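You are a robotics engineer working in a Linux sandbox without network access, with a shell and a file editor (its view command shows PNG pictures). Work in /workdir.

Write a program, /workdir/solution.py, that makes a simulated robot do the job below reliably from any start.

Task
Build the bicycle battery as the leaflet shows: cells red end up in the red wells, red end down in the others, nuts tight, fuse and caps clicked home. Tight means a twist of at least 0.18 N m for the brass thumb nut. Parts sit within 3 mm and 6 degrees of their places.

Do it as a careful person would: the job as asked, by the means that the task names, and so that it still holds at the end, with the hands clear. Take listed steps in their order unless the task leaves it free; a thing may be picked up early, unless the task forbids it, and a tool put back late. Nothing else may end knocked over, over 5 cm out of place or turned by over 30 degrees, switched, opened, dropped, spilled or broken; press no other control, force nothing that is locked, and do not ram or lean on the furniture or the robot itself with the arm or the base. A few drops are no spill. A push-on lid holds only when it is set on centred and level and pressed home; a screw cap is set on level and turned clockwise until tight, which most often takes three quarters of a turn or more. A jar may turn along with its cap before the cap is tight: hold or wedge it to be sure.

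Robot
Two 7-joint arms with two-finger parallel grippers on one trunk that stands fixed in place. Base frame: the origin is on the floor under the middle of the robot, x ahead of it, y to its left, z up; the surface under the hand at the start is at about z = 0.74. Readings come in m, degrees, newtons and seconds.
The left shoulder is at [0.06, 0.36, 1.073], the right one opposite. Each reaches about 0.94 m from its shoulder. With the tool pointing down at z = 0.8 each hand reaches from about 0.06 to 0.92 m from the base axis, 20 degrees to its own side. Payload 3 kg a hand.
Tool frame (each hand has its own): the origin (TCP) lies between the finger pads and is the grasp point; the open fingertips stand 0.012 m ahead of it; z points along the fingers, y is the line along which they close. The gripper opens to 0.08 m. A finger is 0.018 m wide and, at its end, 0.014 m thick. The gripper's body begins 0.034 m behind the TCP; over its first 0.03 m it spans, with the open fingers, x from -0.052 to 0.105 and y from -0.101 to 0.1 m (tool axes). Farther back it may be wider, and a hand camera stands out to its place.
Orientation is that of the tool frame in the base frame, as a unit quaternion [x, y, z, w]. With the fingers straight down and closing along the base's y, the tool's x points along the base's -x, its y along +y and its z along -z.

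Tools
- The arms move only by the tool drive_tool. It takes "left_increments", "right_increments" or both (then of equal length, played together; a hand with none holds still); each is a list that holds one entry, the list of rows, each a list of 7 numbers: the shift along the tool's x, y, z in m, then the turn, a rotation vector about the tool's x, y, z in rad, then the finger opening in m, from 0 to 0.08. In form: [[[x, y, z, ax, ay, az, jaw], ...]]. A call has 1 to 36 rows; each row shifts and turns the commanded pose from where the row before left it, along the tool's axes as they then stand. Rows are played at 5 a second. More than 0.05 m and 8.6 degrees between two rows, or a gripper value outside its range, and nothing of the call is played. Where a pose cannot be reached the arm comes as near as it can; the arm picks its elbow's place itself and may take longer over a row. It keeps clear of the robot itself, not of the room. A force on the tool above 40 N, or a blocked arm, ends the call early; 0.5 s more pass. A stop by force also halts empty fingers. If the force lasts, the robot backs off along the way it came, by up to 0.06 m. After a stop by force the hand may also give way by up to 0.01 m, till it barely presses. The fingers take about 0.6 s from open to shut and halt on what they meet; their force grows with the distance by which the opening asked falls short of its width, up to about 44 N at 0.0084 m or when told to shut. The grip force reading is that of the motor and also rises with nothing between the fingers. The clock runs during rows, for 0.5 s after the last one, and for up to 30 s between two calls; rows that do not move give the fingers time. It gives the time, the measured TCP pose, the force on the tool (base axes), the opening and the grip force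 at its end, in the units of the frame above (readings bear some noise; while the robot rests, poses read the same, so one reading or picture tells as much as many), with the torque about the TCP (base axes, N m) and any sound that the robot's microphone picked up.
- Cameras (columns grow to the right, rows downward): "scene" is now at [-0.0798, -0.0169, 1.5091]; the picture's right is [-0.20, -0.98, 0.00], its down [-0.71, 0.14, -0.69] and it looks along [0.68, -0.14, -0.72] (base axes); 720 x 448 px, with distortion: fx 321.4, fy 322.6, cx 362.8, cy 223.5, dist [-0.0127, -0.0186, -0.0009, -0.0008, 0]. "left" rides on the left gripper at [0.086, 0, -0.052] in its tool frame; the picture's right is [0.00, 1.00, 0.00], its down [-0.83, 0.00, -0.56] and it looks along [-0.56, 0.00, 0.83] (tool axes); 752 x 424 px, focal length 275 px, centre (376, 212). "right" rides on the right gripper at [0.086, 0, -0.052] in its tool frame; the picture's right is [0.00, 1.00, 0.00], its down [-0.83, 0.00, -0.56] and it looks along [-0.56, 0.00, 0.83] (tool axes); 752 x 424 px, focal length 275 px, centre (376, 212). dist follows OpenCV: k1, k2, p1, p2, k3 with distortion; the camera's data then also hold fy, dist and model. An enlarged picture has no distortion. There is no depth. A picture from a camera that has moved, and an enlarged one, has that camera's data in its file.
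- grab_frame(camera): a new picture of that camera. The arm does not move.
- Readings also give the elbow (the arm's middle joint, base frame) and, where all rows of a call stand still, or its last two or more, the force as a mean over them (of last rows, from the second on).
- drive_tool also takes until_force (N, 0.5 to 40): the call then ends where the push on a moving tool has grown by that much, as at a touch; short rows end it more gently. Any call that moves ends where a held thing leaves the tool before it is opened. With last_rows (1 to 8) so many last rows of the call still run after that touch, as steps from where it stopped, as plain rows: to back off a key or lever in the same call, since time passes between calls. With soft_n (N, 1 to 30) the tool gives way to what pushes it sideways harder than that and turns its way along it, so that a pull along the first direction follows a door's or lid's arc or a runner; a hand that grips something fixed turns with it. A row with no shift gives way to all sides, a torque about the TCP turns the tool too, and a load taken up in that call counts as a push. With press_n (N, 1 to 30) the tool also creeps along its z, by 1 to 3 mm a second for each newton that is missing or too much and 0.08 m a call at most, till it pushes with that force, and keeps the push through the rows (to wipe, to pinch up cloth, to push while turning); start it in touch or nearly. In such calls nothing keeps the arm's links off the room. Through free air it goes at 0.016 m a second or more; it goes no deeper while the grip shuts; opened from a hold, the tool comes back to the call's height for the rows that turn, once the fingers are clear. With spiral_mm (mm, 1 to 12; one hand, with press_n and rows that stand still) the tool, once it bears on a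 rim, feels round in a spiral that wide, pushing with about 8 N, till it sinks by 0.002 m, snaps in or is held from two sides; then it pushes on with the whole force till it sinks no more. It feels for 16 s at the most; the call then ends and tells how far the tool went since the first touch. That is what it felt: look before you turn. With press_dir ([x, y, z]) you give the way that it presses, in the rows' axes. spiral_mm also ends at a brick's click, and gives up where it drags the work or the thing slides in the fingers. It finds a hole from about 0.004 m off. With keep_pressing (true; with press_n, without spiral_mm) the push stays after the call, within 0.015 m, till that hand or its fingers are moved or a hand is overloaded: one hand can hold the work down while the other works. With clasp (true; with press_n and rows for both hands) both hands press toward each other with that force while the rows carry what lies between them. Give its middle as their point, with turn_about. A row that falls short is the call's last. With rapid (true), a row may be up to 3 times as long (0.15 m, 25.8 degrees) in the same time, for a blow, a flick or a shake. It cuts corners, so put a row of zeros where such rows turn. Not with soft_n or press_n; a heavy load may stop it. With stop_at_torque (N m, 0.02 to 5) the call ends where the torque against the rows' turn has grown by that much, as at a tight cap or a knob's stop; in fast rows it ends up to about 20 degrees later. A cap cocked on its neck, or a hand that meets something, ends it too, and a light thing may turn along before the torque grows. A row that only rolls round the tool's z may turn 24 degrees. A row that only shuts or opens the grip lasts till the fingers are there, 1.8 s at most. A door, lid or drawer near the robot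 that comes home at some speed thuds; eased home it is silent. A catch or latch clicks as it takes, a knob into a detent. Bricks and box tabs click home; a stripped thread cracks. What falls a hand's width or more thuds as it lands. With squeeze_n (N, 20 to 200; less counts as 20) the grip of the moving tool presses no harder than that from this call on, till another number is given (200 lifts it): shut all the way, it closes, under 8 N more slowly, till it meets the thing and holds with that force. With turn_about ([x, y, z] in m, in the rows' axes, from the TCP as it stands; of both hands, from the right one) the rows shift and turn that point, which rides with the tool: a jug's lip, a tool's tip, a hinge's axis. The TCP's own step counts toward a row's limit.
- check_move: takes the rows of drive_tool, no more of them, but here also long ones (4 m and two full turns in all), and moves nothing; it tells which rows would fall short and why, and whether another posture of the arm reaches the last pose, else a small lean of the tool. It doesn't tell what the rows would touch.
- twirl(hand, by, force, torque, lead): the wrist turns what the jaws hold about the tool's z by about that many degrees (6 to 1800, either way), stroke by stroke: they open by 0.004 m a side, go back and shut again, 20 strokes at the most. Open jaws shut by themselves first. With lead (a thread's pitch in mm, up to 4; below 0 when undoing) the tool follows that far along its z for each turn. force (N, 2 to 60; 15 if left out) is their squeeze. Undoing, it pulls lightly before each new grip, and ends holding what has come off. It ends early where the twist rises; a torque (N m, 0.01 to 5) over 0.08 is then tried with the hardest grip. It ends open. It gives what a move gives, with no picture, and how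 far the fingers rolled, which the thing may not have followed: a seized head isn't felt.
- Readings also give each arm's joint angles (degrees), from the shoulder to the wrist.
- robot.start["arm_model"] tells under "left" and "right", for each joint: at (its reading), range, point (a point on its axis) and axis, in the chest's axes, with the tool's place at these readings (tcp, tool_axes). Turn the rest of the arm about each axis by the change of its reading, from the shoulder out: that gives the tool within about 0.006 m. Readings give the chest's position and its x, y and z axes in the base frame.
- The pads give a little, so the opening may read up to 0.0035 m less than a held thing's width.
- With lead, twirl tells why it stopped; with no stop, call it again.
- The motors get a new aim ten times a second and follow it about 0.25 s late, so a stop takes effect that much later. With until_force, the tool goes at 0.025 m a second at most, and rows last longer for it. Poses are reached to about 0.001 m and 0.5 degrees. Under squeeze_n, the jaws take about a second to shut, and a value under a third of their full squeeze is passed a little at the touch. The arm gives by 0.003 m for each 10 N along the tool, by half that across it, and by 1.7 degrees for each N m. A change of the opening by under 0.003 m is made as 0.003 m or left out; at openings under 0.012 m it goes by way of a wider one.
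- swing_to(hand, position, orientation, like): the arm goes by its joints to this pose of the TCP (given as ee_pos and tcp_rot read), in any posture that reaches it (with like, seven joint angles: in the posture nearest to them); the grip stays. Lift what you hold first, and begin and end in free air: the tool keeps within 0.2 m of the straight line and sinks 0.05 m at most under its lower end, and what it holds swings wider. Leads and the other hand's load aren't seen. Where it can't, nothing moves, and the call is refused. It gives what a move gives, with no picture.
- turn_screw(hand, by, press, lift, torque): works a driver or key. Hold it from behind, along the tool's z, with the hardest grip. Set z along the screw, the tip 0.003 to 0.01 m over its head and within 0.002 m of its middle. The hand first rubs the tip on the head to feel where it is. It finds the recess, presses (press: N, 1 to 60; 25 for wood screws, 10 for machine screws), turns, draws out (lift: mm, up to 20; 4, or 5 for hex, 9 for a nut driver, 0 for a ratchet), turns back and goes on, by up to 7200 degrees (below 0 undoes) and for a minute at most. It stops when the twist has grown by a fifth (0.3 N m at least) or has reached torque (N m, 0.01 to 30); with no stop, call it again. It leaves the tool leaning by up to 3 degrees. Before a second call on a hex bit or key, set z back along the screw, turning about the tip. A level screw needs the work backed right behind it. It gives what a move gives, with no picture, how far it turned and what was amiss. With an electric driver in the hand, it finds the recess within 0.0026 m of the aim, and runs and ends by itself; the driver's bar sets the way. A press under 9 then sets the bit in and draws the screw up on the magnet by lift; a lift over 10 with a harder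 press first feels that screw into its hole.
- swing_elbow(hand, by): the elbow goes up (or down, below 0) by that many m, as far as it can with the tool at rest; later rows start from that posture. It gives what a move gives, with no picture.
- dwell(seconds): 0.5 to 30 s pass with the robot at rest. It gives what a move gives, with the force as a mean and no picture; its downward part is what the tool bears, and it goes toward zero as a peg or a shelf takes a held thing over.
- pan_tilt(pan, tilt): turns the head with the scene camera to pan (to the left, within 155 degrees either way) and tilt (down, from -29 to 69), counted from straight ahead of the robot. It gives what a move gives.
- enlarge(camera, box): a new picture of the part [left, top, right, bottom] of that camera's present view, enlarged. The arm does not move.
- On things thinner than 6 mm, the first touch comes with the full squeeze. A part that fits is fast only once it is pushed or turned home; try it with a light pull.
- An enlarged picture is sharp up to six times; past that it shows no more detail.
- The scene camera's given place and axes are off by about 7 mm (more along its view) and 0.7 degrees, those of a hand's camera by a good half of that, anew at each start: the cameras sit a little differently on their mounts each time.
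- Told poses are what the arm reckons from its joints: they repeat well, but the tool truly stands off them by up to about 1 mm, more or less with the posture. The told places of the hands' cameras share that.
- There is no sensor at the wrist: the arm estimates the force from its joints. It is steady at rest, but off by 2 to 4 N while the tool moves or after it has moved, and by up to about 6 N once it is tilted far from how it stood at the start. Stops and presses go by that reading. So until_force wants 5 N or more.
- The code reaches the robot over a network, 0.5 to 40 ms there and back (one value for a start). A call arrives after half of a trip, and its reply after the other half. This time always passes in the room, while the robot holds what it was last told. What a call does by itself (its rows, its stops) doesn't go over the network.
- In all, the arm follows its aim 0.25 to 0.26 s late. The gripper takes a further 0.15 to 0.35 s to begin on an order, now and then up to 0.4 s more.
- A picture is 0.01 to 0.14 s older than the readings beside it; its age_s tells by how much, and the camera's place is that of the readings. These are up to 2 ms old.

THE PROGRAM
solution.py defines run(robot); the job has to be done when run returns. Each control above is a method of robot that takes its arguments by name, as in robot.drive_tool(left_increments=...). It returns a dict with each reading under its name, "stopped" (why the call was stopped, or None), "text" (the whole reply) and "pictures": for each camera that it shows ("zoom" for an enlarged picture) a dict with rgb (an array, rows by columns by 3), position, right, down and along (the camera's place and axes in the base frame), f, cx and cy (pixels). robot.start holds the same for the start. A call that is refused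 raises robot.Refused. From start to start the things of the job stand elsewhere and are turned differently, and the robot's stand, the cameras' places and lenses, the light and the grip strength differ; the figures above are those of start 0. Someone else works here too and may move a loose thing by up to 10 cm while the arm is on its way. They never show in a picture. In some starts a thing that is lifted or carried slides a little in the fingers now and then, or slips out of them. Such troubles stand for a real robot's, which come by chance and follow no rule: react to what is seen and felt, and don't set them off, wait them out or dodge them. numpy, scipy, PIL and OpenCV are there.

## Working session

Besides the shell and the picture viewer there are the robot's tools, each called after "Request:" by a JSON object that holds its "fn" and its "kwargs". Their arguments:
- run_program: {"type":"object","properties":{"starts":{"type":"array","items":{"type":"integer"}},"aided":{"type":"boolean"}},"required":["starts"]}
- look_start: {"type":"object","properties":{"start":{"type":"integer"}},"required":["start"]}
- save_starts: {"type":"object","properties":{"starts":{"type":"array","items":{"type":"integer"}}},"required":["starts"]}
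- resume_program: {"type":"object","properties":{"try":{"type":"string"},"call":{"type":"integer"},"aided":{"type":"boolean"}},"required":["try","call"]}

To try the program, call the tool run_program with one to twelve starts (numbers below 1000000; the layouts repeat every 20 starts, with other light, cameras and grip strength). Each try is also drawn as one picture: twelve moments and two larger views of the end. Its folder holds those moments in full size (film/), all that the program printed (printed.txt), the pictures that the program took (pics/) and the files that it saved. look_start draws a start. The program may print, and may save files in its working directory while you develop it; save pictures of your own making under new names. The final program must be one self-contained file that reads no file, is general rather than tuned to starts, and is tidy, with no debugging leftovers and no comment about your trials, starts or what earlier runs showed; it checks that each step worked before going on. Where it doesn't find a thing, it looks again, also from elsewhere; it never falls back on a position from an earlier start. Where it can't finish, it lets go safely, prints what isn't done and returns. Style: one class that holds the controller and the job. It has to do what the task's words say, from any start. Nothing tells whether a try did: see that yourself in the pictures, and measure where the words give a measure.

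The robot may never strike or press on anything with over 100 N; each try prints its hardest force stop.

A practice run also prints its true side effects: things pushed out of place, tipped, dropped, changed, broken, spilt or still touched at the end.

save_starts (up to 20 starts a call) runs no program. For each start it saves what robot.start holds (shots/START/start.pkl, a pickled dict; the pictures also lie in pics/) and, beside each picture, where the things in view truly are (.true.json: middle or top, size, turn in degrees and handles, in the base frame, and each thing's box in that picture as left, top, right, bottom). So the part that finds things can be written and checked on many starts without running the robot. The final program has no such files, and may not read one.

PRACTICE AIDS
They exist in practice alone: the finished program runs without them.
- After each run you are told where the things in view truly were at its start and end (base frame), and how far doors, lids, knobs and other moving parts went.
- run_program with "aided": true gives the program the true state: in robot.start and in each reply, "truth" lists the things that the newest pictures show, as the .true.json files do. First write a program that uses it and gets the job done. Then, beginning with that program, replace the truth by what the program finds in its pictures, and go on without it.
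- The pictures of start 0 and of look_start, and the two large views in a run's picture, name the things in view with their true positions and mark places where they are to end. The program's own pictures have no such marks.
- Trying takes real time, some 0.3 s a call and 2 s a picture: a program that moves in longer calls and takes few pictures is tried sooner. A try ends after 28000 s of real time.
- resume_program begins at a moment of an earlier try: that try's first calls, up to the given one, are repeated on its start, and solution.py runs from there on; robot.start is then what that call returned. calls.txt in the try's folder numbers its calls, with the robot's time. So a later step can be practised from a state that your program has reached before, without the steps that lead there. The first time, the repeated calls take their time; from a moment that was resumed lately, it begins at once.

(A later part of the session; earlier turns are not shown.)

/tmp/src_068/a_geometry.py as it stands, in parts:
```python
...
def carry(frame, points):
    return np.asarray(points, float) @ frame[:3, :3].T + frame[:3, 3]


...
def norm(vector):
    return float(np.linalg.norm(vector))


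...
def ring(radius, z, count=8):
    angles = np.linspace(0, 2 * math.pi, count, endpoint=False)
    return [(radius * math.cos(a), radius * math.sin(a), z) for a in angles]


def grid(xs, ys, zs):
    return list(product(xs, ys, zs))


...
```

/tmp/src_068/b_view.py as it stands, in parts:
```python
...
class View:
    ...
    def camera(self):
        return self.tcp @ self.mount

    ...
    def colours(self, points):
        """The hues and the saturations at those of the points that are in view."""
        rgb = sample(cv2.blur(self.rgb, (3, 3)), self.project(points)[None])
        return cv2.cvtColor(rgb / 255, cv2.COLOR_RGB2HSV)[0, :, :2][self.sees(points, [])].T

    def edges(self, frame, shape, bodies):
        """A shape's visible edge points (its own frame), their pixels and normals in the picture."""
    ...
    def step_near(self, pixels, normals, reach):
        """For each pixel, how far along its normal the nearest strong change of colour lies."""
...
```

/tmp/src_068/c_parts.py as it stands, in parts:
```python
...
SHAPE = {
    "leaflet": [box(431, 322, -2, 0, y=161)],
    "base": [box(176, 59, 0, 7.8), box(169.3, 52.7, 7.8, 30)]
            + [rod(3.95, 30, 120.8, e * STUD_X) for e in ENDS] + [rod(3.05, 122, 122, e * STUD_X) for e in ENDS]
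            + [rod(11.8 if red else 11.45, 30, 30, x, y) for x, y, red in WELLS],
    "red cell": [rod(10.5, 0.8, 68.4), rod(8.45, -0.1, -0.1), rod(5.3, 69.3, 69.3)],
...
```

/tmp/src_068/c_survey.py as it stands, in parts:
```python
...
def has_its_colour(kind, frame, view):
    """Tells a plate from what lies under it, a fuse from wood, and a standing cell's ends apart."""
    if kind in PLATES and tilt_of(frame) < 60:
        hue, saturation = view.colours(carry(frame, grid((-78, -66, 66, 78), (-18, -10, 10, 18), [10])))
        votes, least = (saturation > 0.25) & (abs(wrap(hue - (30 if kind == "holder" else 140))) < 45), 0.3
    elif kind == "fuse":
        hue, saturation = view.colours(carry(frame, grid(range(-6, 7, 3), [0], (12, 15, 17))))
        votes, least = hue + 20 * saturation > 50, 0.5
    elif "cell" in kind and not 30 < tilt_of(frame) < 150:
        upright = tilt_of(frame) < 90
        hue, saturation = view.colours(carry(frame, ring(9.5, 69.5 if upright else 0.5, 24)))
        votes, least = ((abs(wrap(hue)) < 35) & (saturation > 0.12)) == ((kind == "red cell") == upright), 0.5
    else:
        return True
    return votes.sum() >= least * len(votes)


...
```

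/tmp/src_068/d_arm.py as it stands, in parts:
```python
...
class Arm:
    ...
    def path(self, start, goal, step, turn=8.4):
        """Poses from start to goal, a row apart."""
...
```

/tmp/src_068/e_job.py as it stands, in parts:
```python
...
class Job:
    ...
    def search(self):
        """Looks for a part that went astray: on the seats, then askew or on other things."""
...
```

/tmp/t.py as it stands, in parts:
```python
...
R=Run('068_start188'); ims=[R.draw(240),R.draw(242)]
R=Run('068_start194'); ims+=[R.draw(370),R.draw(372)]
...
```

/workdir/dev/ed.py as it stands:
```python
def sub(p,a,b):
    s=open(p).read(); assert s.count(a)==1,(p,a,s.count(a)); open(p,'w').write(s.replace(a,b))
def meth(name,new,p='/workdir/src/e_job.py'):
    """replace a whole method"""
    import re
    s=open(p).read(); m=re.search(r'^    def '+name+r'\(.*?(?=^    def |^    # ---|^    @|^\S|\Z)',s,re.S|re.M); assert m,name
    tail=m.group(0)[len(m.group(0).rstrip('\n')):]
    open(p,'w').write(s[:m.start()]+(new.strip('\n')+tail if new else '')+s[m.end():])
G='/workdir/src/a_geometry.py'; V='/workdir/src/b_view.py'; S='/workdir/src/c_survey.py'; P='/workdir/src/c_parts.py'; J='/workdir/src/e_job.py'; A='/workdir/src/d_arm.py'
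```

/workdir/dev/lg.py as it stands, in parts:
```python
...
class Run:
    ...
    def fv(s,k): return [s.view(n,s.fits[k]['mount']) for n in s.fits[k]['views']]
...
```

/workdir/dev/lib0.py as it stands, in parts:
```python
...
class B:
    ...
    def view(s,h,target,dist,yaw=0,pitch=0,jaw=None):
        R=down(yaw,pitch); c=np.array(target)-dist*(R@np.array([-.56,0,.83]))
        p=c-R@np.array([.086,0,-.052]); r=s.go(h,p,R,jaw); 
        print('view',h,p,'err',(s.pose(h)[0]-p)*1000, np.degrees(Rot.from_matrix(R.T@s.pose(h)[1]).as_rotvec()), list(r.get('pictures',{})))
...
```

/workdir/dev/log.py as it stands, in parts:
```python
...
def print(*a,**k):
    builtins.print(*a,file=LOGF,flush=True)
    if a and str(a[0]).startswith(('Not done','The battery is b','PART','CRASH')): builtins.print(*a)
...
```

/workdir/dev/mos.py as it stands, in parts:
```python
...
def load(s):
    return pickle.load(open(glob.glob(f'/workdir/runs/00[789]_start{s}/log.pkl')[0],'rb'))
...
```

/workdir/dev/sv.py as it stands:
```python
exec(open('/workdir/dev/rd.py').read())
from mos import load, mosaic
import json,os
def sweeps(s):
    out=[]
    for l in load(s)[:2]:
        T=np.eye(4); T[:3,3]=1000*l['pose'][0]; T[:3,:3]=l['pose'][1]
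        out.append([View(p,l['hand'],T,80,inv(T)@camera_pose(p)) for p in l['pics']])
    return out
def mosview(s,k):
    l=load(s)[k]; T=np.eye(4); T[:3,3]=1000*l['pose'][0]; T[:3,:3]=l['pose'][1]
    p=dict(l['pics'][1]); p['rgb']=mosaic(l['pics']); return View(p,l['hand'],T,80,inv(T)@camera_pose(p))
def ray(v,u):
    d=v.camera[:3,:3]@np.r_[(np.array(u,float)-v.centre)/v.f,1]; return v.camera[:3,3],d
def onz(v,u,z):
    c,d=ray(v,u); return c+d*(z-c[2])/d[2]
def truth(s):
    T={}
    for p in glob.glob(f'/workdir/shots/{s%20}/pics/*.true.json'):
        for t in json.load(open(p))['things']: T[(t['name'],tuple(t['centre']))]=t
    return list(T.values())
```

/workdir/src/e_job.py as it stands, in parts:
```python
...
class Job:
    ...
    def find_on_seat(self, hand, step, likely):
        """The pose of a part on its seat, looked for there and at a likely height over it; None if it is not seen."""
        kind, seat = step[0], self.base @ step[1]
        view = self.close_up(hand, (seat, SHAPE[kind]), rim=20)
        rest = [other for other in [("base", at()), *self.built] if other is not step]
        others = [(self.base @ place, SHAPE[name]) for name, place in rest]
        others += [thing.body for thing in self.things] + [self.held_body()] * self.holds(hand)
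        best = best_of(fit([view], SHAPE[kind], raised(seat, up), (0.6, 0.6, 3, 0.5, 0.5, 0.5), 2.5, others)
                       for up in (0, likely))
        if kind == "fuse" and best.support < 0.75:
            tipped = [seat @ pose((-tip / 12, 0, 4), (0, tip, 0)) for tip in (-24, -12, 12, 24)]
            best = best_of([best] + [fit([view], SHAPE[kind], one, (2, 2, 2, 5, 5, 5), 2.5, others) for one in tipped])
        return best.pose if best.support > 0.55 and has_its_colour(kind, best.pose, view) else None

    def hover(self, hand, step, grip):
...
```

View /workdir/v/a.png

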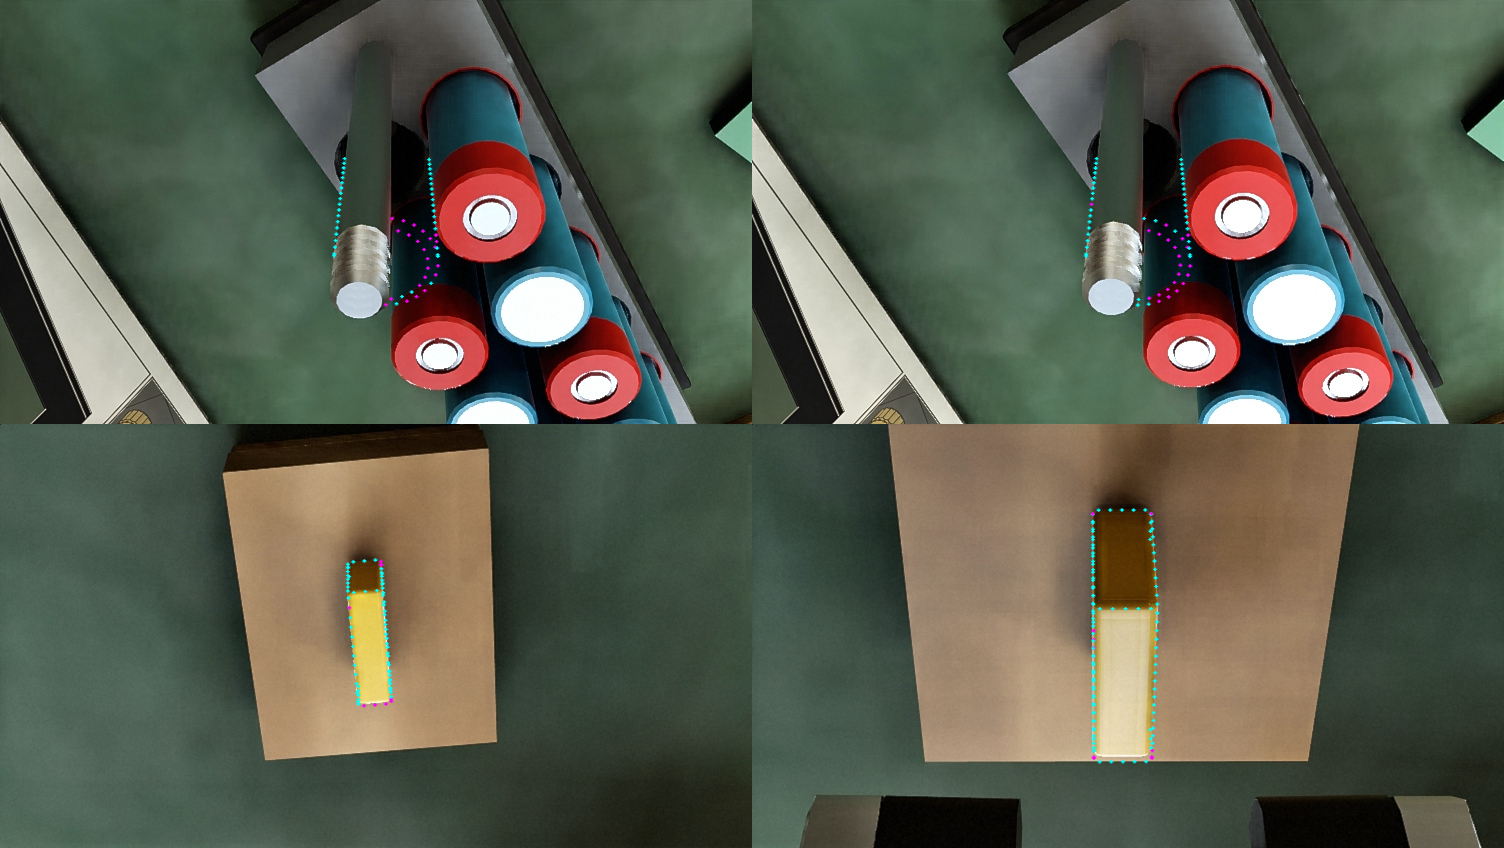

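```bash
cd /workdir; cp dev/oj.py /tmp/t.py; cat >> /tmp/t.py <<'E'
import os,re
from multiprocessing import Pool
def kind_of(shape):
    for k,s in SHAPE.items():
        if abs(s[0].half_x-shape[0].half_x)<.3 and abs(s[0].high-shape[0].high)<.3 and abs(s[0].low-shape[0].low)<.3: return k
def one(d):
    try: R=Run(os.path.basename(d))
    except Exception as e: return []
    out=[]; groups={}
    for k,f in enumerate(R.fits):
        if f['tag']=='find_on_seat': groups.setdefault(f['views'][-1],[]).append(k)
        elif f['tag']=='look_closely' and kind_of(f['shape'])=='fuse': groups[('l',k)]=[k]
    for g,ks in groups.items():
        k=max(ks,key=lambda k:R.fits[k]['support']); f=R.fits[k]; kind=kind_of(f['shape']); vd=R.views[f['views'][-1]]
        if kind is None: continue
        row=dict(run=os.path.basename(d),k=k,kind=kind,tag=f['tag'],s=f['support'],n=f['count'],call=vd['call'],pose=f['pose'],seat=R.fits[ks[0]]['guess'])
        if kind=='fuse' or 'cell' in kind or kind in('cap','nut','spacer'):
            v=R.fv(k)[-1]; S=SHAPE[kind]
            if kind=='fuse':
                row['c']=v.colours(carry(f['pose'], grid(range(-6, 7, 3), [0], (12, 15, 17))))
                row['around']=v.colours(carry(f['pose'], grid((-6,0,6), (-9,9), [7])))
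            else:
                r,z={'red cell':(9.5,69.5),'blue cell':(9.5,69.5),'cap':(7,14),'nut':(9,12),'spacer':(6.3,36)}[kind]
                row['c']=v.colours(carry(f['pose'], ring(r,z,24)))
                pts,px,n=v.edges(f['pose'],S,f['bodies']); top=pts[:,2]>z-1.6 if len(pts) else []
                if np.sum(top):
                    span=max(3,round(.6*v.f/norm(v.camera[:3,3]-f['pose'][:3,3]))); off,ok=v.step_near(px[top],n[top],span); row['top']=(float((ok&(abs(off)<span/2)).mean()),int(top.sum()))
                else: row['top']=(0,0)
        out.append(row)
    return out
ds=[d for d in sorted(glob.glob('/workdir/runs/0[4-6]*_start*')) if os.path.exists(d+'/log.pkl')]
with Pool(2) as P: rows=sum(P.map(one,ds),[])
pickle.dump(rows,open('/tmp/rows.pkl','wb')); print(len(ds),len(rows))
E
time python3 /tmp/t.py; cat > /tmp/u.py <<'E'
import pickle,numpy as np
rows=pickle.load(open('/tmp/rows.pkl','rb'))
B=[0,.3,.4,.45,.5,.55,.6,.65,.7,.75,.8,.85,.9,1.01]; print(B)
for k in ['red cell','blue cell','spacer','holder','board','fuse','cover','nut','cap']:
    s=[r['s'] for r in rows if r['kind']==k and r['tag']=='find_on_seat']; print('%-10s'%k,np.histogram(s,B)[0])
print('top support')
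for k in ['red cell','blue cell','spacer','nut','cap']:
    s=[r['top'][0] for r in rows if r['kind']==k and r['tag']=='find_on_seat' and r['s']>.55]; print('%-10s'%k,np.histogram(s,B)[0])
    s=[r['top'][0] for r in rows if r['kind']==k and r['tag']=='find_on_seat' and r['s']<=.55]; print('%-10s'%'   low',np.histogram(s,B)[0])
E
python3 /tmp/u.py
```

```text
102 3456
[0, 0.3, 0.4, 0.45, 0.5, 0.55, 0.6, 0.65, 0.7, 0.75, 0.8, 0.85, 0.9, 1.01]
red cell   [102  32   2   5   1   0   0   0   0   1   4  35 330]
blue cell  [ 57  27   7   3   2   1   1   0   0   1   1   5 350]
spacer     [ 39   1   0   0   0   0   0   0   0   0   0   8 152]
holder     [ 6 13  2  0  0  0  0  0  0  0  2 17 59]
board      [ 0  0  0  2  2  3  9  9  1  0  1  5 72]
fuse       [ 4 10  4  0  0  0  2  1  7 21 26 15 44]
cover      [ 7  3  1  0  5  2  1  0  0  0  4 31 39]
nut        [ 63   2   0   0   0   0   1  41 266 586 334  27   0]
cap        [  5   0   0   0   0   0   0   0   0   0   0   1 141]
top support
red cell   [  0   0   0   0   0   0   0   1   3  11  32  81 242]
   low     [117  23   2   0   0   0   0   0   0   0   0   0   0]
blue cell  [  1   1   0   0   0   0   0   0   0   0   0   2 355]
   low     [78 12  3  1  1  1  0  0  0  0  0  0  0]
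spacer     [  0   0   0   0   0   0   0   0   1   2   9  28 120]
   low     [36  4  0  0  0  0  0  0  0  0  0  0  0]
nut        [  0   0   0   0   0   0   3  13  59 310 540 297  33]
   low     [63  2  0  0  0  0  0  0  0  0  0  0  0]
cap        [  0   0   0   0   0   0   0   0   0   0   0  11 131]
   low     [5 0 0 0 0 0 0 0 0 0 0 0 0]
real	0m19.704s
user	0m28.834s
sys	0m2.237s
```

```bash
cd /workdir; cat > /tmp/u.py <<'E'
import pickle,numpy as np
rows=pickle.load(open('/tmp/rows.pkl','rb'))
for r in rows:
    if r['tag']=='find_on_seat' and (r['kind'] in('cover','blue cell','red cell') and .5<r['s']<.8 or r['kind']=='fuse' and .5<r['s']<.7):
        L=open(f"/workdir/runs/{r['run']}/log.txt").read().split('\n'); i=[i for i,l in enumerate(L) if f"fit#{r['k']} " in l][0]
        nxt=[l.strip()[:50] for l in L[i:i+14] if 'fit#' not in l][:1]
        print(r['run'],r['k'],r['kind'],'%.2f'%r['s'],r['n'],(r['pose']-r['seat'])[:3,3].round(1),nxt)
print('fuse colours: run k tag support | median hue, sat | around hue, sat | vote')
out=[]
for r in rows:
    if r['kind']=='fuse' and r['c'].shape[1]:
        h,s=r['c']; a=r['around']; vote=(h+20*s>50).mean()
        out.append((r['tag'],r['s'],np.median(h),np.median(s),np.median(a[0]) if a.shape[1] else -1,np.median(a[1]) if a.shape[1] else -1,vote,np.median(h+20*s),r['run'],r['k']))
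print('good fits, lowest colour')
for o in sorted([o for o in out if o[1]>.6],key=lambda o:o[7])[:34]: print(o[8],o[9],o[0][:4],'s %.2f hue %.0f sat %.2f | %.0f %.2f vote %.2f m %.0f'%o[1:8])
print('poor fits'); print([round(o[7]) for o in out if o[1]<=.6 and o[0]=='look_closely'])
print(len(out))
E
python3 /tmp/u.py
```

```text
052_start150 174 blue cell 0.80 98 [ 0.6  0.6 -0.4] ['[460s c295] DONE blue cell 10 base [559.57  -4.53]']
053_start167 283 fuse 0.63 71 [0.9 0.3 0.1] ['[711s c413] DONE fuse 15 base [534.89  -8.22] -172']
053_start174 92 red cell 0.78 88 [ 0.1  0.3 -0.4] ['[152s c84] DONE red cell 2 base [436.1  -86.64] 17']
060_start169 346 cover 0.58 12 [-0.1  0.1 83. ] ['cover: it is not on its seat']
064_start1002 328 fuse 0.66 76 [ 0.7 -0.6  0.6] ['[1069s c642] DONE fuse 8 base [ 550.72 -150.8 ] -7']
064_start1002 342 cover 0.52 27 [ 0.   0.2 83.9] []
064_start1010 313 cover 0.60 20 [-0.   0.1 81.7] ['cover: it is not on its seat']
064_start1015 103 red cell 0.54 114 [-0.3 -0.8 19.2] ["play c147 dplay left ok=True {'until_force': 10} z"]
064_start1018 353 cover 0.59 17 [ 0.2 -0.1 81.4] ['cover: it is not on its seat']
064_start1018 359 cover 0.53 17 [ 0.2 -0.2 82. ] ['[1218s c699] NUDGE cover [ 764.35 -384.13  769.38]']
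068_start187 242 fuse 0.64 76 [-0.5  0.1  0.5] ['[795s c471] DONE fuse 15 base [535.89  -8.27] -173']
068_start188 240 blue cell 0.62 64 [-1.2  0.5 -2.8] ['[490s c289] DONE blue cell 10 base [738.68  32.53]']
068_start188 242 blue cell 0.59 64 [-1.3  0.4 -2.4] ['[490s c289] DONE blue cell 10 base [738.68  32.53]']
fuse colours: run k tag support | median hue, sat | around hue, sat | vote
good fits, lowest colour
065_start1012 134 look s 0.85 hue 28 sat 0.22 | 28 0.29 vote 0.00 m 32
064_start1012 443 look s 0.68 hue 29 sat 0.56 | 26 0.58 vote 0.00 m 40
065_start1012 380 look s 0.76 hue 28 sat 0.60 | 27 0.61 vote 0.00 m 40
064_start1012 401 look s 0.77 hue 29 sat 0.57 | 27 0.58 vote 0.00 m 40
065_start1012 382 look s 0.86 hue 29 sat 0.56 | 27 0.57 vote 0.00 m 41
065_start1012 208 look s 0.93 hue 28 sat 0.64 | 28 0.65 vote 0.00 m 41
065_start1012 323 look s 0.62 hue 29 sat 0.60 | 27 0.63 vote 0.00 m 41
067_start1012 585 look s 0.91 hue 29 sat 0.59 | 27 0.65 vote 0.00 m 41
046_start135 652 look s 0.71 hue 30 sat 0.60 | 64 0.43 vote 0.00 m 41
046_start135 537 look s 0.90 hue 30 sat 0.56 | 28 0.64 vote 0.00 m 42
046_start135 767 look s 0.62 hue 37 sat 0.21 | 79 0.25 vote 0.27 m 42
053_start162 2477 look s 0.71 hue 30 sat 0.61 | 76 0.41 vote 0.00 m 42
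067_start1012 143 look s 0.75 hue 29 sat 0.74 | 38 0.24 vote 0.00 m 43
067_start1012 404 look s 0.70 hue 31 sat 0.59 | 81 0.44 vote 0.00 m 43
067_start1012 544 look s 0.75 hue 29 sat 0.80 | 36 0.28 vote 0.20 m 45
068_start194 372 look s 0.97 hue 43 sat 0.24 | 30 0.33 vote 0.40 m 48
068_start194 376 look s 0.96 hue 43 sat 0.25 | 30 0.33 vote 0.27 m 49
068_start194 614 look s 0.95 hue 43 sat 0.25 | 30 0.33 vote 0.27 m 49
068_start194 380 look s 0.95 hue 44 sat 0.25 | 29 0.34 vote 0.33 m 50
053_start164 234 look s 0.88 hue 40 sat 0.55 | 58 0.54 vote 1.00 m 51
041_start114 3 look s 0.84 hue 46 sat 0.26 | 31 0.41 vote 0.87 m 51
053_start164 244 look s 0.90 hue 40 sat 0.56 | 63 0.56 vote 1.00 m 52
053_start164 254 look s 0.93 hue 40 sat 0.55 | 58 0.59 vote 1.00 m 52
053_start174 348 look s 0.91 hue 45 sat 0.26 | 34 0.38 vote 1.00 m 52
053_start164 249 look s 0.91 hue 40 sat 0.55 | 68 0.54 vote 1.00 m 52
053_start164 229 look s 0.91 hue 40 sat 0.56 | 63 0.54 vote 1.00 m 52
053_start164 224 look s 0.91 hue 40 sat 0.56 | 59 0.55 vote 1.00 m 52
053_start162 2356 look s 0.70 hue 33 sat 0.95 | 106 0.44 vote 0.80 m 52
053_start164 239 look s 0.91 hue 40 sat 0.59 | 61 0.54 vote 1.00 m 52
042_start134 335 look s 0.80 hue 47 sat 0.26 | 35 0.42 vote 1.00 m 53
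064_start1014 251 look s 0.99 hue 42 sat 0.53 | 30 0.47 vote 1.00 m 53
060_start179 221 look s 0.81 hue 35 sat 0.96 | 86 0.35 vote 1.00 m 54
064_start1014 264 look s 1.00 hue 43 sat 0.52 | 30 0.47 vote 1.00 m 54
067_start1012 429 look s 0.90 hue 38 sat 0.83 | 33 0.81 vote 1.00 m 55
poor fits
[58, 58, 102, 41, 113, 114, 59, 117, 59, 59, 97, 130, 43, 100, 216, 215, 215, 211, 216, 215]
526
```

```bash
cd /workdir; cat > /tmp/u.py <<'E'
import pickle,numpy as np
rows=pickle.load(open('/tmp/rows.pkl','rb'))
for k in ['red cell','blue cell','spacer','holder','board','fuse','cover','nut','cap']:
    R=[r for r in rows if r['kind']==k and r['tag']=='find_on_seat']
    t=[r for r in R if r['s']>(.55 if k in('fuse','nut') else .75)]
    print('%-10s'%k,'true n',np.percentile([r['n'] for r in t],[0,1,5,50]),'top n',np.percentile([r['top'][1] for r in t],[0,1,5,50]) if 'top' in t[0] else '','false',sorted([(round(r['s'],2),r['n']) for r in R if r['s']<=(.55 if k in('fuse','nut') else .75)])[-5:])
bad=0
for r in rows:
    if r['kind']=='fuse' and r['c'].shape[1]:
        b=r['c'].T@(1,10); a=r['around'].T@(1,10); lim=min(42,np.median([42,*a+8])); v=((b>lim)&(b<80)).mean(); old=(r['c'].T@(1,20)>50).mean()
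        if r['s']>.45 and ((v>=.5)!=(old>=.5) or .3<v<.8): print(r['run'],r['k'],r['tag'],'%.2f'%r['s'],'new %.2f old %.2f'%(v,old),np.median(b).round(),lim.__round__())
E
python3 /tmp/u.py
```

```text
red cell   true n [49.   55.69 68.   85.  ] top n [26.   28.69 31.   45.  ] false [(0.46, 67), (0.46, 83), (0.48, 136), (0.49, 69), (0.54, 114)]
blue cell  true n [46.  47.  68.8 83. ] top n [38. 40. 45. 56.] false [(0.48, 66), (0.5, 88), (0.5, 146), (0.59, 64), (0.62, 64)]
spacer     true n [63.   63.59 66.   95.5 ] top n [37. 37. 39. 41.] false [(0.2, 97), (0.22, 99), (0.25, 77), (0.28, 93), (0.35, 92)]
holder     true n [292.   294.31 320.85 326.  ] top n  false [(0.38, 309), (0.38, 325), (0.4, 325), (0.42, 327), (0.44, 325)]
board      true n [219.   219.77 224.   257.  ] top n  false [(0.68, 260), (0.69, 254), (0.7, 260), (0.7, 263), (0.7, 268)]
fuse       true n [54.   56.15 64.75 84.  ] top n  false [(0.39, 100), (0.41, 96), (0.41, 100), (0.42, 104), (0.44, 59)]
cover      true n [165.   167.92 171.3  189.  ] top n  false [(0.52, 27), (0.53, 17), (0.58, 12), (0.59, 17), (0.6, 20)]
nut        true n [151. 156. 158. 168.] top n [119. 119. 121. 125.] false [(0.23, 183), (0.26, 169), (0.28, 166), (0.33, 169), (0.37, 172)]
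cap        true n [119. 123. 125. 130.] top n [81. 84. 85. 90.] false [(0.09, 132), (0.1, 133), (0.1, 136), (0.11, 102), (0.19, 107)]
046_start135 767 look_closely 0.62 new 0.40 old 0.27 40.0 42
046_start135 882 look_closely 0.52 new 0.00 old 1.00 111.0 42
053_start162 2241 look_closely 0.55 new 0.33 old 0.67 95.0 42
053_start162 2356 look_closely 0.70 new 0.73 old 0.80 42.0 42
053_start162 4506 look_closely 0.80 new 0.07 old 0.87 91.0 42
053_start162 6398 look_closely 0.67 new 0.07 old 0.87 129.0 42
067_start1012 308 look_closely 0.49 new 0.00 old 1.00 97.0 42
068_start194 372 look_closely 0.97 new 1.00 old 0.40 46.0 42
068_start194 376 look_closely 0.96 new 1.00 old 0.27 46.0 42
068_start194 380 look_closely 0.95 new 1.00 old 0.33 47.0 41
068_start194 614 look_closely 0.95 new 1.00 old 0.27 46.0 41
068_start194 729 look_closely 0.47 new 0.00 old 1.00 214.0 42
068_start194 940 look_closely 0.71 new 0.00 old 1.00 215.0 42
```

```bash
cd /workdir; python3 dev/lg.py 053_start162 4506 6398 2241 2356; python3 -c "
import cv2; im=cv2.imread('/workdir/v/a.png'); cv2.imwrite('/workdir/v/a.png',cv2.resize(im,None,fx=.6,fy=.6,interpolation=cv2.INTER_AREA))"
```

```text
(no output)
```

View /workdir/v/a.png

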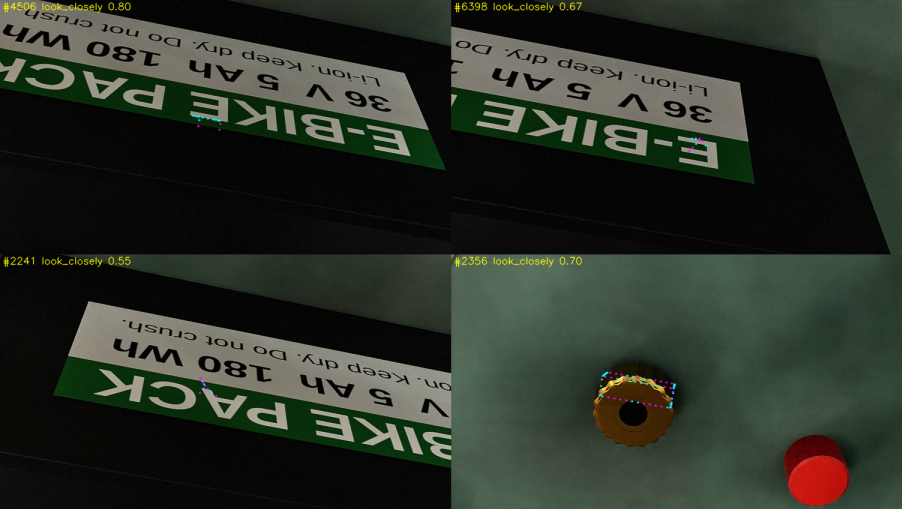

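```bash
cd /workdir; cat > /tmp/e.py <<'E'
exec(open('/workdir/dev/ed.py').read())
sub(S,'''        hue, saturation = view.colours(carry(frame, grid(range(-6, 7, 3), [0], (12, 15, 17))))
        votes, least = hue + 20 * saturation > 50, 0.5
''','''        tint = (1, 10) @ view.colours(carry(frame, grid(range(-6, 7, 3), [0], (12, 15, 17))))
        around = (1, 10) @ view.colours(carry(frame, grid((-6, 0, 6), (-9, 9), [7])))
        votes, least = (tint > min(42, np.median([42, *around + 8]))) & (tint < 80), 0.5
''')
sub(J,'''        return best.pose if best.support > 0.55 and has_its_colour(kind, best.pose, view) else None
''','''        seen = best.support > (0.55 if kind in ("fuse", "nut") else 0.72) and has_its_colour(kind, best.pose, view)
        return best.pose if seen else None
''')
E
python3 /tmp/e.py; grep -E "^[a-z ]+: |NUDGE|ROOM|twist|SET DOWN|DONE (cover|nut|cap|fuse)" runs/068_start201/log.txt | cut -c1-130; for s in 182 184 185 187 190 192 197 200 202; do echo == $s $(grep -E "^[a-z ]+: |NUDGE|ROOM|KEPT" runs/068_start$s/log.txt | cut -c1-50 | tr '\n' ';'); done
```

```text
blue cell: it slipped out of the fingers
board: it slipped out of the fingers
[846s c481] SET DOWN fuse
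[1003s c563] DONE fuse 15 base [ 604.28 -139.84] 137.4
[1041s c582] DONE cover 16 base [ 603.73 -139.58] 137.1
      >> twist 0.01 [-0.04  0.01  0.01] yaw 137.4
      >> twist -0.02 [-0.01  0.02 -0.02] yaw 137.3
      >> twist 0.04 [-0.16 -0.06  0.04] yaw 137.0
      >> twist 0.04 [-0.08  0.02  0.04] yaw 133.7
      >> twist -0.02 [-0.01  0.03 -0.02] yaw 133.7
      >> twist -0.01 [ 0.04 -0.04 -0.01] yaw 133.2
      >> twist -0.05 [ 0.14 -0.28 -0.05] yaw 129.8
      >> twist 0.19 [0.08 0.03 0.19] yaw 128.5
      >> twist 0.39 [ 0.09 -0.01  0.39] yaw 125.7
[1208s c683] DONE nut 17 base [ 593.21 -138.74] 125.7
nut: it slipped out of the fingers
      >> twist 0.00 [-0.07 -0.02  0.  ] yaw 120.1
      >> twist 0.01 [-0.09 -0.02  0.01] yaw 120.4
      >> twist -0.01 [-0.03 -0.05 -0.01] yaw 120.8
      >> twist 0.01 [ 0.07 -0.07  0.01] yaw 121.3
      >> twist -0.07 [-0.04 -0.04 -0.07] yaw 121.6
      >> twist 0.01 [-0.01 -0.1   0.01] yaw 121.9
      >> twist 0.45 [ 0.04 -0.09  0.45] yaw 122.6
[1393s c791] DONE nut 18 base [ 591.   -140.85] 122.6
[1435s c816] DONE cap 19 base [ 590.82 -140.44] 122.5
[1479s c837] DONE cap 20 base [ 590.85 -140.71] 122.6
== 182 nut: it slipped out of the fingers;
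== 184
== 185 cover: it is not where it was seen;
== 187 red cell: it slipped out of the fingers;red cell: it slipped out of the fingers;
== 190 board: it is not where it was seen;
== 192 red cell: it slipped out of the fingers;board: it slipped out of the fingers;[668s c416] NUDGE fuse [ 452.54 -211.5 743.31];fuse: it had to be pushed into the open;
== 197 blue cell: it slipped out of the fingers;cap: it is not where it was seen;
== 200 KEPT [ 500. 440. 1200.] [ -8. -66.];
== 202 red cell: it didn't go in;
```

```bash
cd /workdir; grep -B14 -A10 "didn't go in" runs/068_start202/log.txt | cut -c1-260; grep -A1 "identify" runs/068_start200/log.txt | cut -c1-330 | head -24; grep -A2 "not where" runs/068_start{185,190,197}/log.txt | cut -c1-200
```

```text
      play c52 lower left ok=True {'until_force': 7} z=814.2 err=[ 0.05 -0.03 -0.02] rot=[0.2  0.19 0.14] F=[-1.5, -0.6, 1.7] T=[0.23, -0.16, 0.13] jaw=30.8/0N None
[108s c52] GRASP red cell left at [509.69  69.28 779.82] tilt 0 slant 0 grip [ 0.  0. 69.] q [ 47.  25. -13. 129.  12.  27. -21.]
      play c53 grasp left ok=True {'squeeze_n': 30} z=814.4 err=[0.2 0.  0.2] rot=[-0.41 -0.08 -0.  ] F=[-0.7, -1.6, 1.5] T=[0.24, -0.16, 0.01] jaw=19.9/29N None
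      fit#47 grasp v26 s=0.70 n=100 d=[-0.72  0.29  0.42] r=[-0.15 -0.1   0.06]
[112s c55] INSERT red cell [-25.   12.5] cost 0.2 lift 1.1 slant 0 held [ 0.72 -0.19 -0.24]
      fit#48 measure_load v27 s=0.96 n=95 d=[-0.07  0.07  0.02] r=[-0.04 -0.04 -0.  ]
      fit#49 locate_battery v28 s=0.42 n=470 d=[ 0.71 -1.42 -0.03] r=[-0.   -0.01 -0.11]
      fit#50 locate_battery v28 s=0.43 n=470 d=[ 0.03 -0.1  -0.01] r=[-0.   -0.01 -0.01]
      play c59 lower left ok=True {'until_force': 10} z=842.8 err=[0.44 1.35 0.06] rot=[0.2  0.02 0.01] F=[1.6, -1.0, 1.2] T=[0.15, 0.08, 0.1] jaw=19.9/29N None
      fit#51 locate_battery v29 s=0.49 n=382 d=[ 0.23 -2.83  0.09] r=[-0.   -0.01  0.05]
      fit#52 locate_battery v29 s=0.49 n=382 d=[ 0.   -0.    0.02] r=[-0.   -0.01  0.  ]
      play c63 push_in left ok=False {'until_force': 7} z=839.1 err=[ 0.17 -1.02 21.16] rot=[-0.46 -0.09 -0.03] F=[-0.7, -1.3, -0.4] T=[0.1, -0.1, 0.02] jaw=19.9/29N stopped in row 5 (left hand): the force on the tool changed by as much as was asked; the c
      play c66 push_in left ok=False {'until_force': 7} z=839.3 err=[ 0.17 -0.32 21.36] rot=[0.2  0.02 0.07] F=[0.5, -1.2, 0.8] T=[0.25, 0.03, 0.0] jaw=19.9/29N stopped in row 4 (left hand): the force on the tool changed by as much as was asked; the c
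      play c71 push_in left ok=False {'until_force': 7} z=839.5 err=[ 0.67 -0.02 21.56] rot=[-0.19 -0.68  0.07] F=[-1.2, 1.4, 0.5] T=[-0.14, -0.2, -0.05] jaw=19.9/29N stopped in row 5 (left hand): the force on the tool changed by as much as was asked; the c
red cell: it didn't go in
[133s c71] SET DOWN red cell
      play c74 lower left ok=True {'until_force': 10} z=819.5 err=[-0.24 -0.03 -1.24] rot=[-0.18 -0.13  0.07] F=[-0.8, -2.3, -0.8] T=[0.24, -0.2, 0.01] jaw=19.9/29N None
      play c75 set_down left ok=True {'until_force': 6} z=809.5 err=[0.16 0.17 0.76] rot=[ 0.24  0.12 -0.29] F=[-0.2, -1.3, 4.2] T=[0.25, -0.11, 0.14] jaw=19.9/29N None
[158s c94] identify 19s missing {} base (array([ 551.85, -147.33]), -72.1)
      lea72(843,-199) boa97(530,-440) hol76(398,-487) cov65(646,-391) red94(565,112) red93(571,157) red93(515,119) red91(666,76) red88(559,66) blu82(503,27) blu78(522,164) blu78(553,20) blu67(527,209) blu65(578,203) fus96(461,-167) nut91(418,18) cap91(429,-118
      fit#53 inspect v44 s=0.93 n=131 d=[-0.2  -4.2  -2.53] r=[-0.05 -0.02 -0.01]
      fit#54 look_closely v44 s=0.93 n=131 d=[-0.01 -0.03 -0.17] r=[-0.11 -0.02 -0.  ]
      play c98 lower right ok=True {'until_force': 10} z=834.7 err=[ 0.88 -0.11 -0.83] rot=[-0.05  0.07 -0.03] F=[-1.2, 0.7, 0.2] T=[-0.26, -0.09, 0.15] jaw=30.8/0N None
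      fit#55 inspect v45 s=0.94 n=286 d=[ 0.3   0.04 -0.56] r=[-0.06 -0.03 -0.  ]
      fit#56 look_closely v45 s=0.95 n=155 d=[ 0.21  0.02 -0.37] r=[-0.22  0.01  0.  ]
[12s c20] identify 24s missing {'leaflet': 1} base (array([ 634.31, -201.4 ]), -105.4)
      boa94(600,-457) hol87(480,-430) cov59(769,-219) red85(695,79) red83(682,35) blu73(719,-22) red73(743,66) red73(731,22) blu70(671,-9) blu69(707,124) red65(755,110) blu64(719,168) blu61(767,155) fus96(556,-283) cap95(559,-109) cap94(544,-57) nut89(463,45) spa88(455,-159) spa87(597,139) nut83(531,42)
[44s c37] identify 41s missing {'leaflet': 1} base (array([ 634.31, -201.4 ]), -105.4)
      boa94(600,-457) hol87(480,-430) cov72(772,-218) red85(695,79) red83(682,35) blu78(719,169) blu78(706,124) red76(743,67) red75(754,111) red74(731,23) blu73(719,-22) blu72(767,156) blu70(671,-9) fus96(556,-283) cap95(559,-109) cap94(544,-57) spa94(458,-156) nut89(463,45) spa87(597,139) nut86(540,39)
[83s c54] identify 55s missing {'leaflet': 1} base (array([ 634.31, -201.4 ]), -105.4)
      boa94(600,-457) hol87(480,-430) cov72(772,-218) red85(695,79) red83(682,35) blu78(719,169) blu78(706,124) red76(743,67) red75(754,111) red74(731,23) blu73(719,-22) blu72(767,156) blu70(671,-9) fus96(556,-283) cap95(559,-109) cap94(544,-57) spa94(458,-156) nut90(460,49) spa87(597,139) nut86(535,41)
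--
[121s c71] identify 73s missing {'leaflet': 1} base (array([ 634.31, -201.4 ]), -105.4)
      boa98(597,-459) hol94(476,-430) cov72(772,-218) red85(695,79) red83(682,35) blu78(719,169) blu78(706,124) red76(743,67) red75(754,111) red74(731,23) blu73(719,-22) blu72(767,156) blu70(671,-9) fus96(556,-283) cap95(559,-109) cap94(544,-57) spa94(458,-156) nut90(460,49) spa87(597,139) nut86(535,41)
--
[192s c96] identify 72s missing {} base (array([ 638.97, -196.21]), -105.0)
      lea44(960,-148) boa98(594,-452) hol95(474,-424) cov73(767,-215) red85(696,85) red82(686,40) blu79(710,128) red78(746,72) blu78(721,174) red75(734,27) red75(757,117) blu75(721,-17) blu73(769,161) blu72(673,-3) fus99(552,-278) cap94(539,-49) spa94(449,-153) nut93(532,47) cap92(555,-102) nut90(457,55) spa87(598,144)
--
[711s c418] identify 9s missing {} base (array([ 638.11, -196.45]), -105.0)
      lea50(961,-148) cov75(766,-216) fus98(550,-279) cap98(555,-102) cap94(540,-49) nut92(533,47) nut90(457,56)
runs/068_start185/log.txt:cover: it is not where it was seen
runs/068_start185/log.txt-[659s c418] identify 9s missing {} base (array([666.61, -95.66]), -175.0)
runs/068_start185/log.txt-      lea55(938,-65) cov61(792,-367) nut98(528,167) cap96(447,-47) cap95(424,-228) nut92(516,-47)
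--
runs/068_start190/log.txt:board: it is not where it was seen
runs/068_start190/log.txt-[514s c315]    swing right [-1.6, 47.1, 41.9, 87.1, -34.3, 59.4, -125.1] -> [30.4, 34.4, 0.3, 87.3, -0.1, 58.5, -143.4]
runs/068_start190/log.txt-[528s c333] identify 16s missing {} base (array([558.61,  -7.2 ]), 99.9)
--
runs/068_start197/log.txt:cap: it is not where it was seen
runs/068_start197/log.txt-[1134s c684]    swing right [7.8, -45.4, -26.6, 122.6, -18.6, 98.7, 15.4] -> [-35.4, -38.1, -1.0, 123.6, -0.3, 94.5, -6.3]
runs/068_start197/log.txt-[1136s c692] identify 6s missing {} base (array([659.61, -85.88]), 0.3)
```

```bash
cd /workdir; ./mk; grep -E "calibrat|identify" runs/068_start202/log.txt | cut -c1-250 | head -40 | grep -v "fit#" ; grep -E "calibrate|locate_battery" runs/068_start202/log.txt | head -56 | tail -26 | cut -c1-110; cat > /tmp/u.py <<'E'
import glob,re,numpy as np
S=[]
for f in sorted(glob.glob('/workdir/runs/0[56]*_start*/log.txt')):
    L=[l for l in open(f) if 'locate_battery' in l and 'fit#' in l]; last=None
    for l in L:
        v=l.split()[2]; s=float(re.search(r's=([\d.]+)',l).group(1))
        if v!=last: S.append((s,f.split('/')[3],l.split()[0],re.search(r'n=(\d+)',l).group(1)))
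        last=v
print(np.histogram([s[0] for s in S],np.arange(.2,1.01,.05))[0]); print([s for s in S if .35<=s[0]<.6 and '064' not in s[1]])
E
python3 /tmp/u.py; python3 dev/lg.py 068_start202 49 51
```

```text
[10s c20] identify 22s missing {} base (array([ 553.5, -150.7]), -72.4)
[75s c47] identify 22s missing {} base (array([ 551.38, -142.14]), -72.1)
      fit#30 calibrate v23 s=0.95 n=560 d=[-1.39 -0.18 -3.4 ] r=[ 0.33  0.09 -0.25]
      fit#31 calibrate v23 s=0.90 n=2446 d=[0.16 0.23 0.  ] r=[0.07 0.07 0.45]
      fit#32 calibrate v23 s=0.90 n=2446 d=[0. 0. 0.] r=[0.07 0.07 0.  ]
      fit#33 calibrate v19 s=0.87 n=461 d=[ 0. -0.  0.] r=[-0.  0.  0.]
      fit#34 calibrate v20 s=0.88 n=506 d=[ 0.  0. -0.] r=[-0. -0.  0.]
      fit#35 calibrate v21 s=0.88 n=432 d=[-0. -0.  0.] r=[0. 0. 0.]
      fit#36 calibrate v22 s=0.93 n=487 d=[-0.  0. -0.] r=[ 0.  0. -0.]
      fit#37 calibrate v23 s=0.94 n=560 d=[-0. -0. -0.] r=[ 0.  0. -0.]
[75s c47] calibrated {'left': array([ 88.32,   2.7 , -54.62,   0.07,   0.1 ,  -0.32]), 'right': array([ 81.73,
      fit#49 locate_battery v28 s=0.42 n=470 d=[ 0.71 -1.42 -0.03] r=[-0.   -0.01 -0.11]
      fit#50 locate_battery v28 s=0.43 n=470 d=[ 0.03 -0.1  -0.01] r=[-0.   -0.01 -0.01]
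      fit#51 locate_battery v29 s=0.49 n=382 d=[ 0.23 -2.83  0.09] r=[-0.   -0.01  0.05]
      fit#52 locate_battery v29 s=0.49 n=382 d=[ 0.   -0.    0.02] r=[-0.   -0.01  0.  ]
      fit#69 locate_battery v48 s=0.90 n=430 d=[-1.42 -3.63  0.37] r=[-0.02 -0.02 -0.23]
      fit#70 locate_battery v48 s=0.91 n=430 d=[-0.02 -0.04  0.15] r=[-0.02 -0.02 -0.02]
      fit#71 locate_battery v49 s=0.88 n=328 d=[ 0.03  0.39 -0.1 ] r=[-0.   -0.01 -0.01]
      fit#72 locate_battery v49 s=0.88 n=328 d=[ 0.02 -0.   -0.05] r=[-0.   -0.02 -0.  ]
      fit#131 locate_battery v55 s=0.84 n=562 d=[-0.03 -0.05 -0.13] r=[-0.03 -0.02 -0.05]
      fit#132 locate_battery v55 s=0.86 n=515 d=[-0.03 -0.01 -0.02] r=[-0.01 -0.02 -0.01]
      fit#133 locate_battery v56 s=0.84 n=448 d=[ 0.51  0.13 -0.23] r=[-0.01  0.02  0.02]
      fit#134 locate_battery v56 s=0.86 n=404 d=[-0.04  0.01 -0.02] r=[-0.01  0.01  0.01]
      fit#166 locate_battery v62 s=0.84 n=587 d=[-0.48  0.17  0.11] r=[-0.    0.01  0.01]
      fit#167 locate_battery v62 s=0.87 n=493 d=[-0.02 -0.01  0.03] r=[0. 0. 0.]
      fit#168 locate_battery v63 s=0.81 n=477 d=[-0.19 -0.19 -0.09] r=[-0.01 -0.01 -0.08]
      fit#169 locate_battery v63 s=0.81 n=407 d=[-0.03 -0.01 -0.05] r=[-0.01 -0.01 -0.03]
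      fit#197 locate_battery v69 s=0.88 n=432 d=[ 0.3  -0.35 -0.05] r=[-0.   -0.01  0.28]
[  6   3   5   8   7  16  17  33 119 228 330 460 632 829 475  60]
[(0.4, '052_start147', 'fit#312', '251'), (0.58, '052_start149', 'fit#339', '320'), (0.57, '052_start150', 'fit#448', '364'), (0.59, '052_start150', 'fit#456', '362'), (0.59, '052_start150', 'fit#460', '367'), (0.58, '052_start150', 'fit#464', '364'), (0.57, '052_start150', 'fit#468', '362'), (0.58, '052_start150', 'fit#472', '351'), (0.58, '052_start151', 'fit#421', '336'), (0.57, '052_start152', 'fit#316', '204'), (0.57, '052_start158', 'fit#381', '236'), (0.58, '052_start158', 'fit#550', '455'), (0.53, '052_start158', 'fit#552', '403'), (0.4, '053_start156', 'fit#367', '245'), (0.52, '053_start157', 'fit#1182', '215'), (0.53, '053_start157', 'fit#1186', '214'), (0.46, '053_start157', 'fit#1194', '212'), (0.49, '053_start157', 'fit#1198', '215'), (0.53, '053_start157', 'fit#1206', '217'), (0.59, '053_start162', 'fit#67', '471'), (0.59, '059_start166', 'fit#386', '326'), (0.56, '059_start166', 'fit#450', '280'), (0.56, '060_start172', 'fit#287', '230'), (0.52, '060_start173', 'fit#545', '325'), (0.46, '060_start173', 'fit#547', '267'), (0.58, '060_start175', 'fit#769', '396'), (0.54, '060_start175', 'fit#771', '336'), (0.56, '060_start175', 'fit#783', '325'), (0.5, '060_start179', 'fit#48', '392'), (0.57, '060_start179', 'fit#509', '335'), (0.52, '060_start180', 'fit#610', '249'), (0.47, '060_start180', 'fit#614', '249'), (0.48, '060_start180', 'fit#618', '253'), (0.47, '060_start181', 'fit#641', '315'), (0.49, '060_start181', 'fit#645', '324'), (0.5, '060_start181', 'fit#649', '319'), (0.49, '060_start181', 'fit#653', '325'), (0.51, '060_start181', 'fit#657', '327'), (0.53, '060_start181', 'fit#661', '321'), (0.54,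 '060_start181', 'fit#665', '317'), (0.55, '060_start181', 'fit#669', '414'), (0.5, '062_start164', 'fit#173', '187'), (0.45, '063_start160', 'fit#240', '251'), (0.43, '063_start160', 'fit#244', '252'), (0.46, '063_start160', 'fit#248', '250'), (0.46, '063_start160', 'fit#252', '249'), (0.58, '068_start182', 'fit#437', '442'), (0.55, '068_start182', 'fit#582', '391'), (0.59, '068_start182', 'fit#588', '482'), (0.58, '068_start182', 'fit#608', '438'), (0.57, '068_start190', 'fit#434', '286'), (0.56, '068_start190', 'fit#591', '335'), (0.58, '068_start190', 'fit#611', '326'), (0.49, '068_start190', 'fit#638', '329'), (0.56, '068_start192', 'fit#596', '207'), (0.55, '068_start197', 'fit#427', '235'), (0.59, '068_start197', 'fit#431', '236'), (0.4, '068_start197', 'fit#435', '258'), (0.39, '068_start197', 'fit#439', '276'), (0.39, '068_start197', 'fit#443', '260'), (0.59, '068_start201', 'fit#482', '374'), (0.54, '068_start201', 'fit#490', '386'), (0.42, '068_start202', 'fit#49', '470'), (0.49, '068_start202', 'fit#51', '382'), (0.48, '068_start202', 'fit#662', '444')]
```

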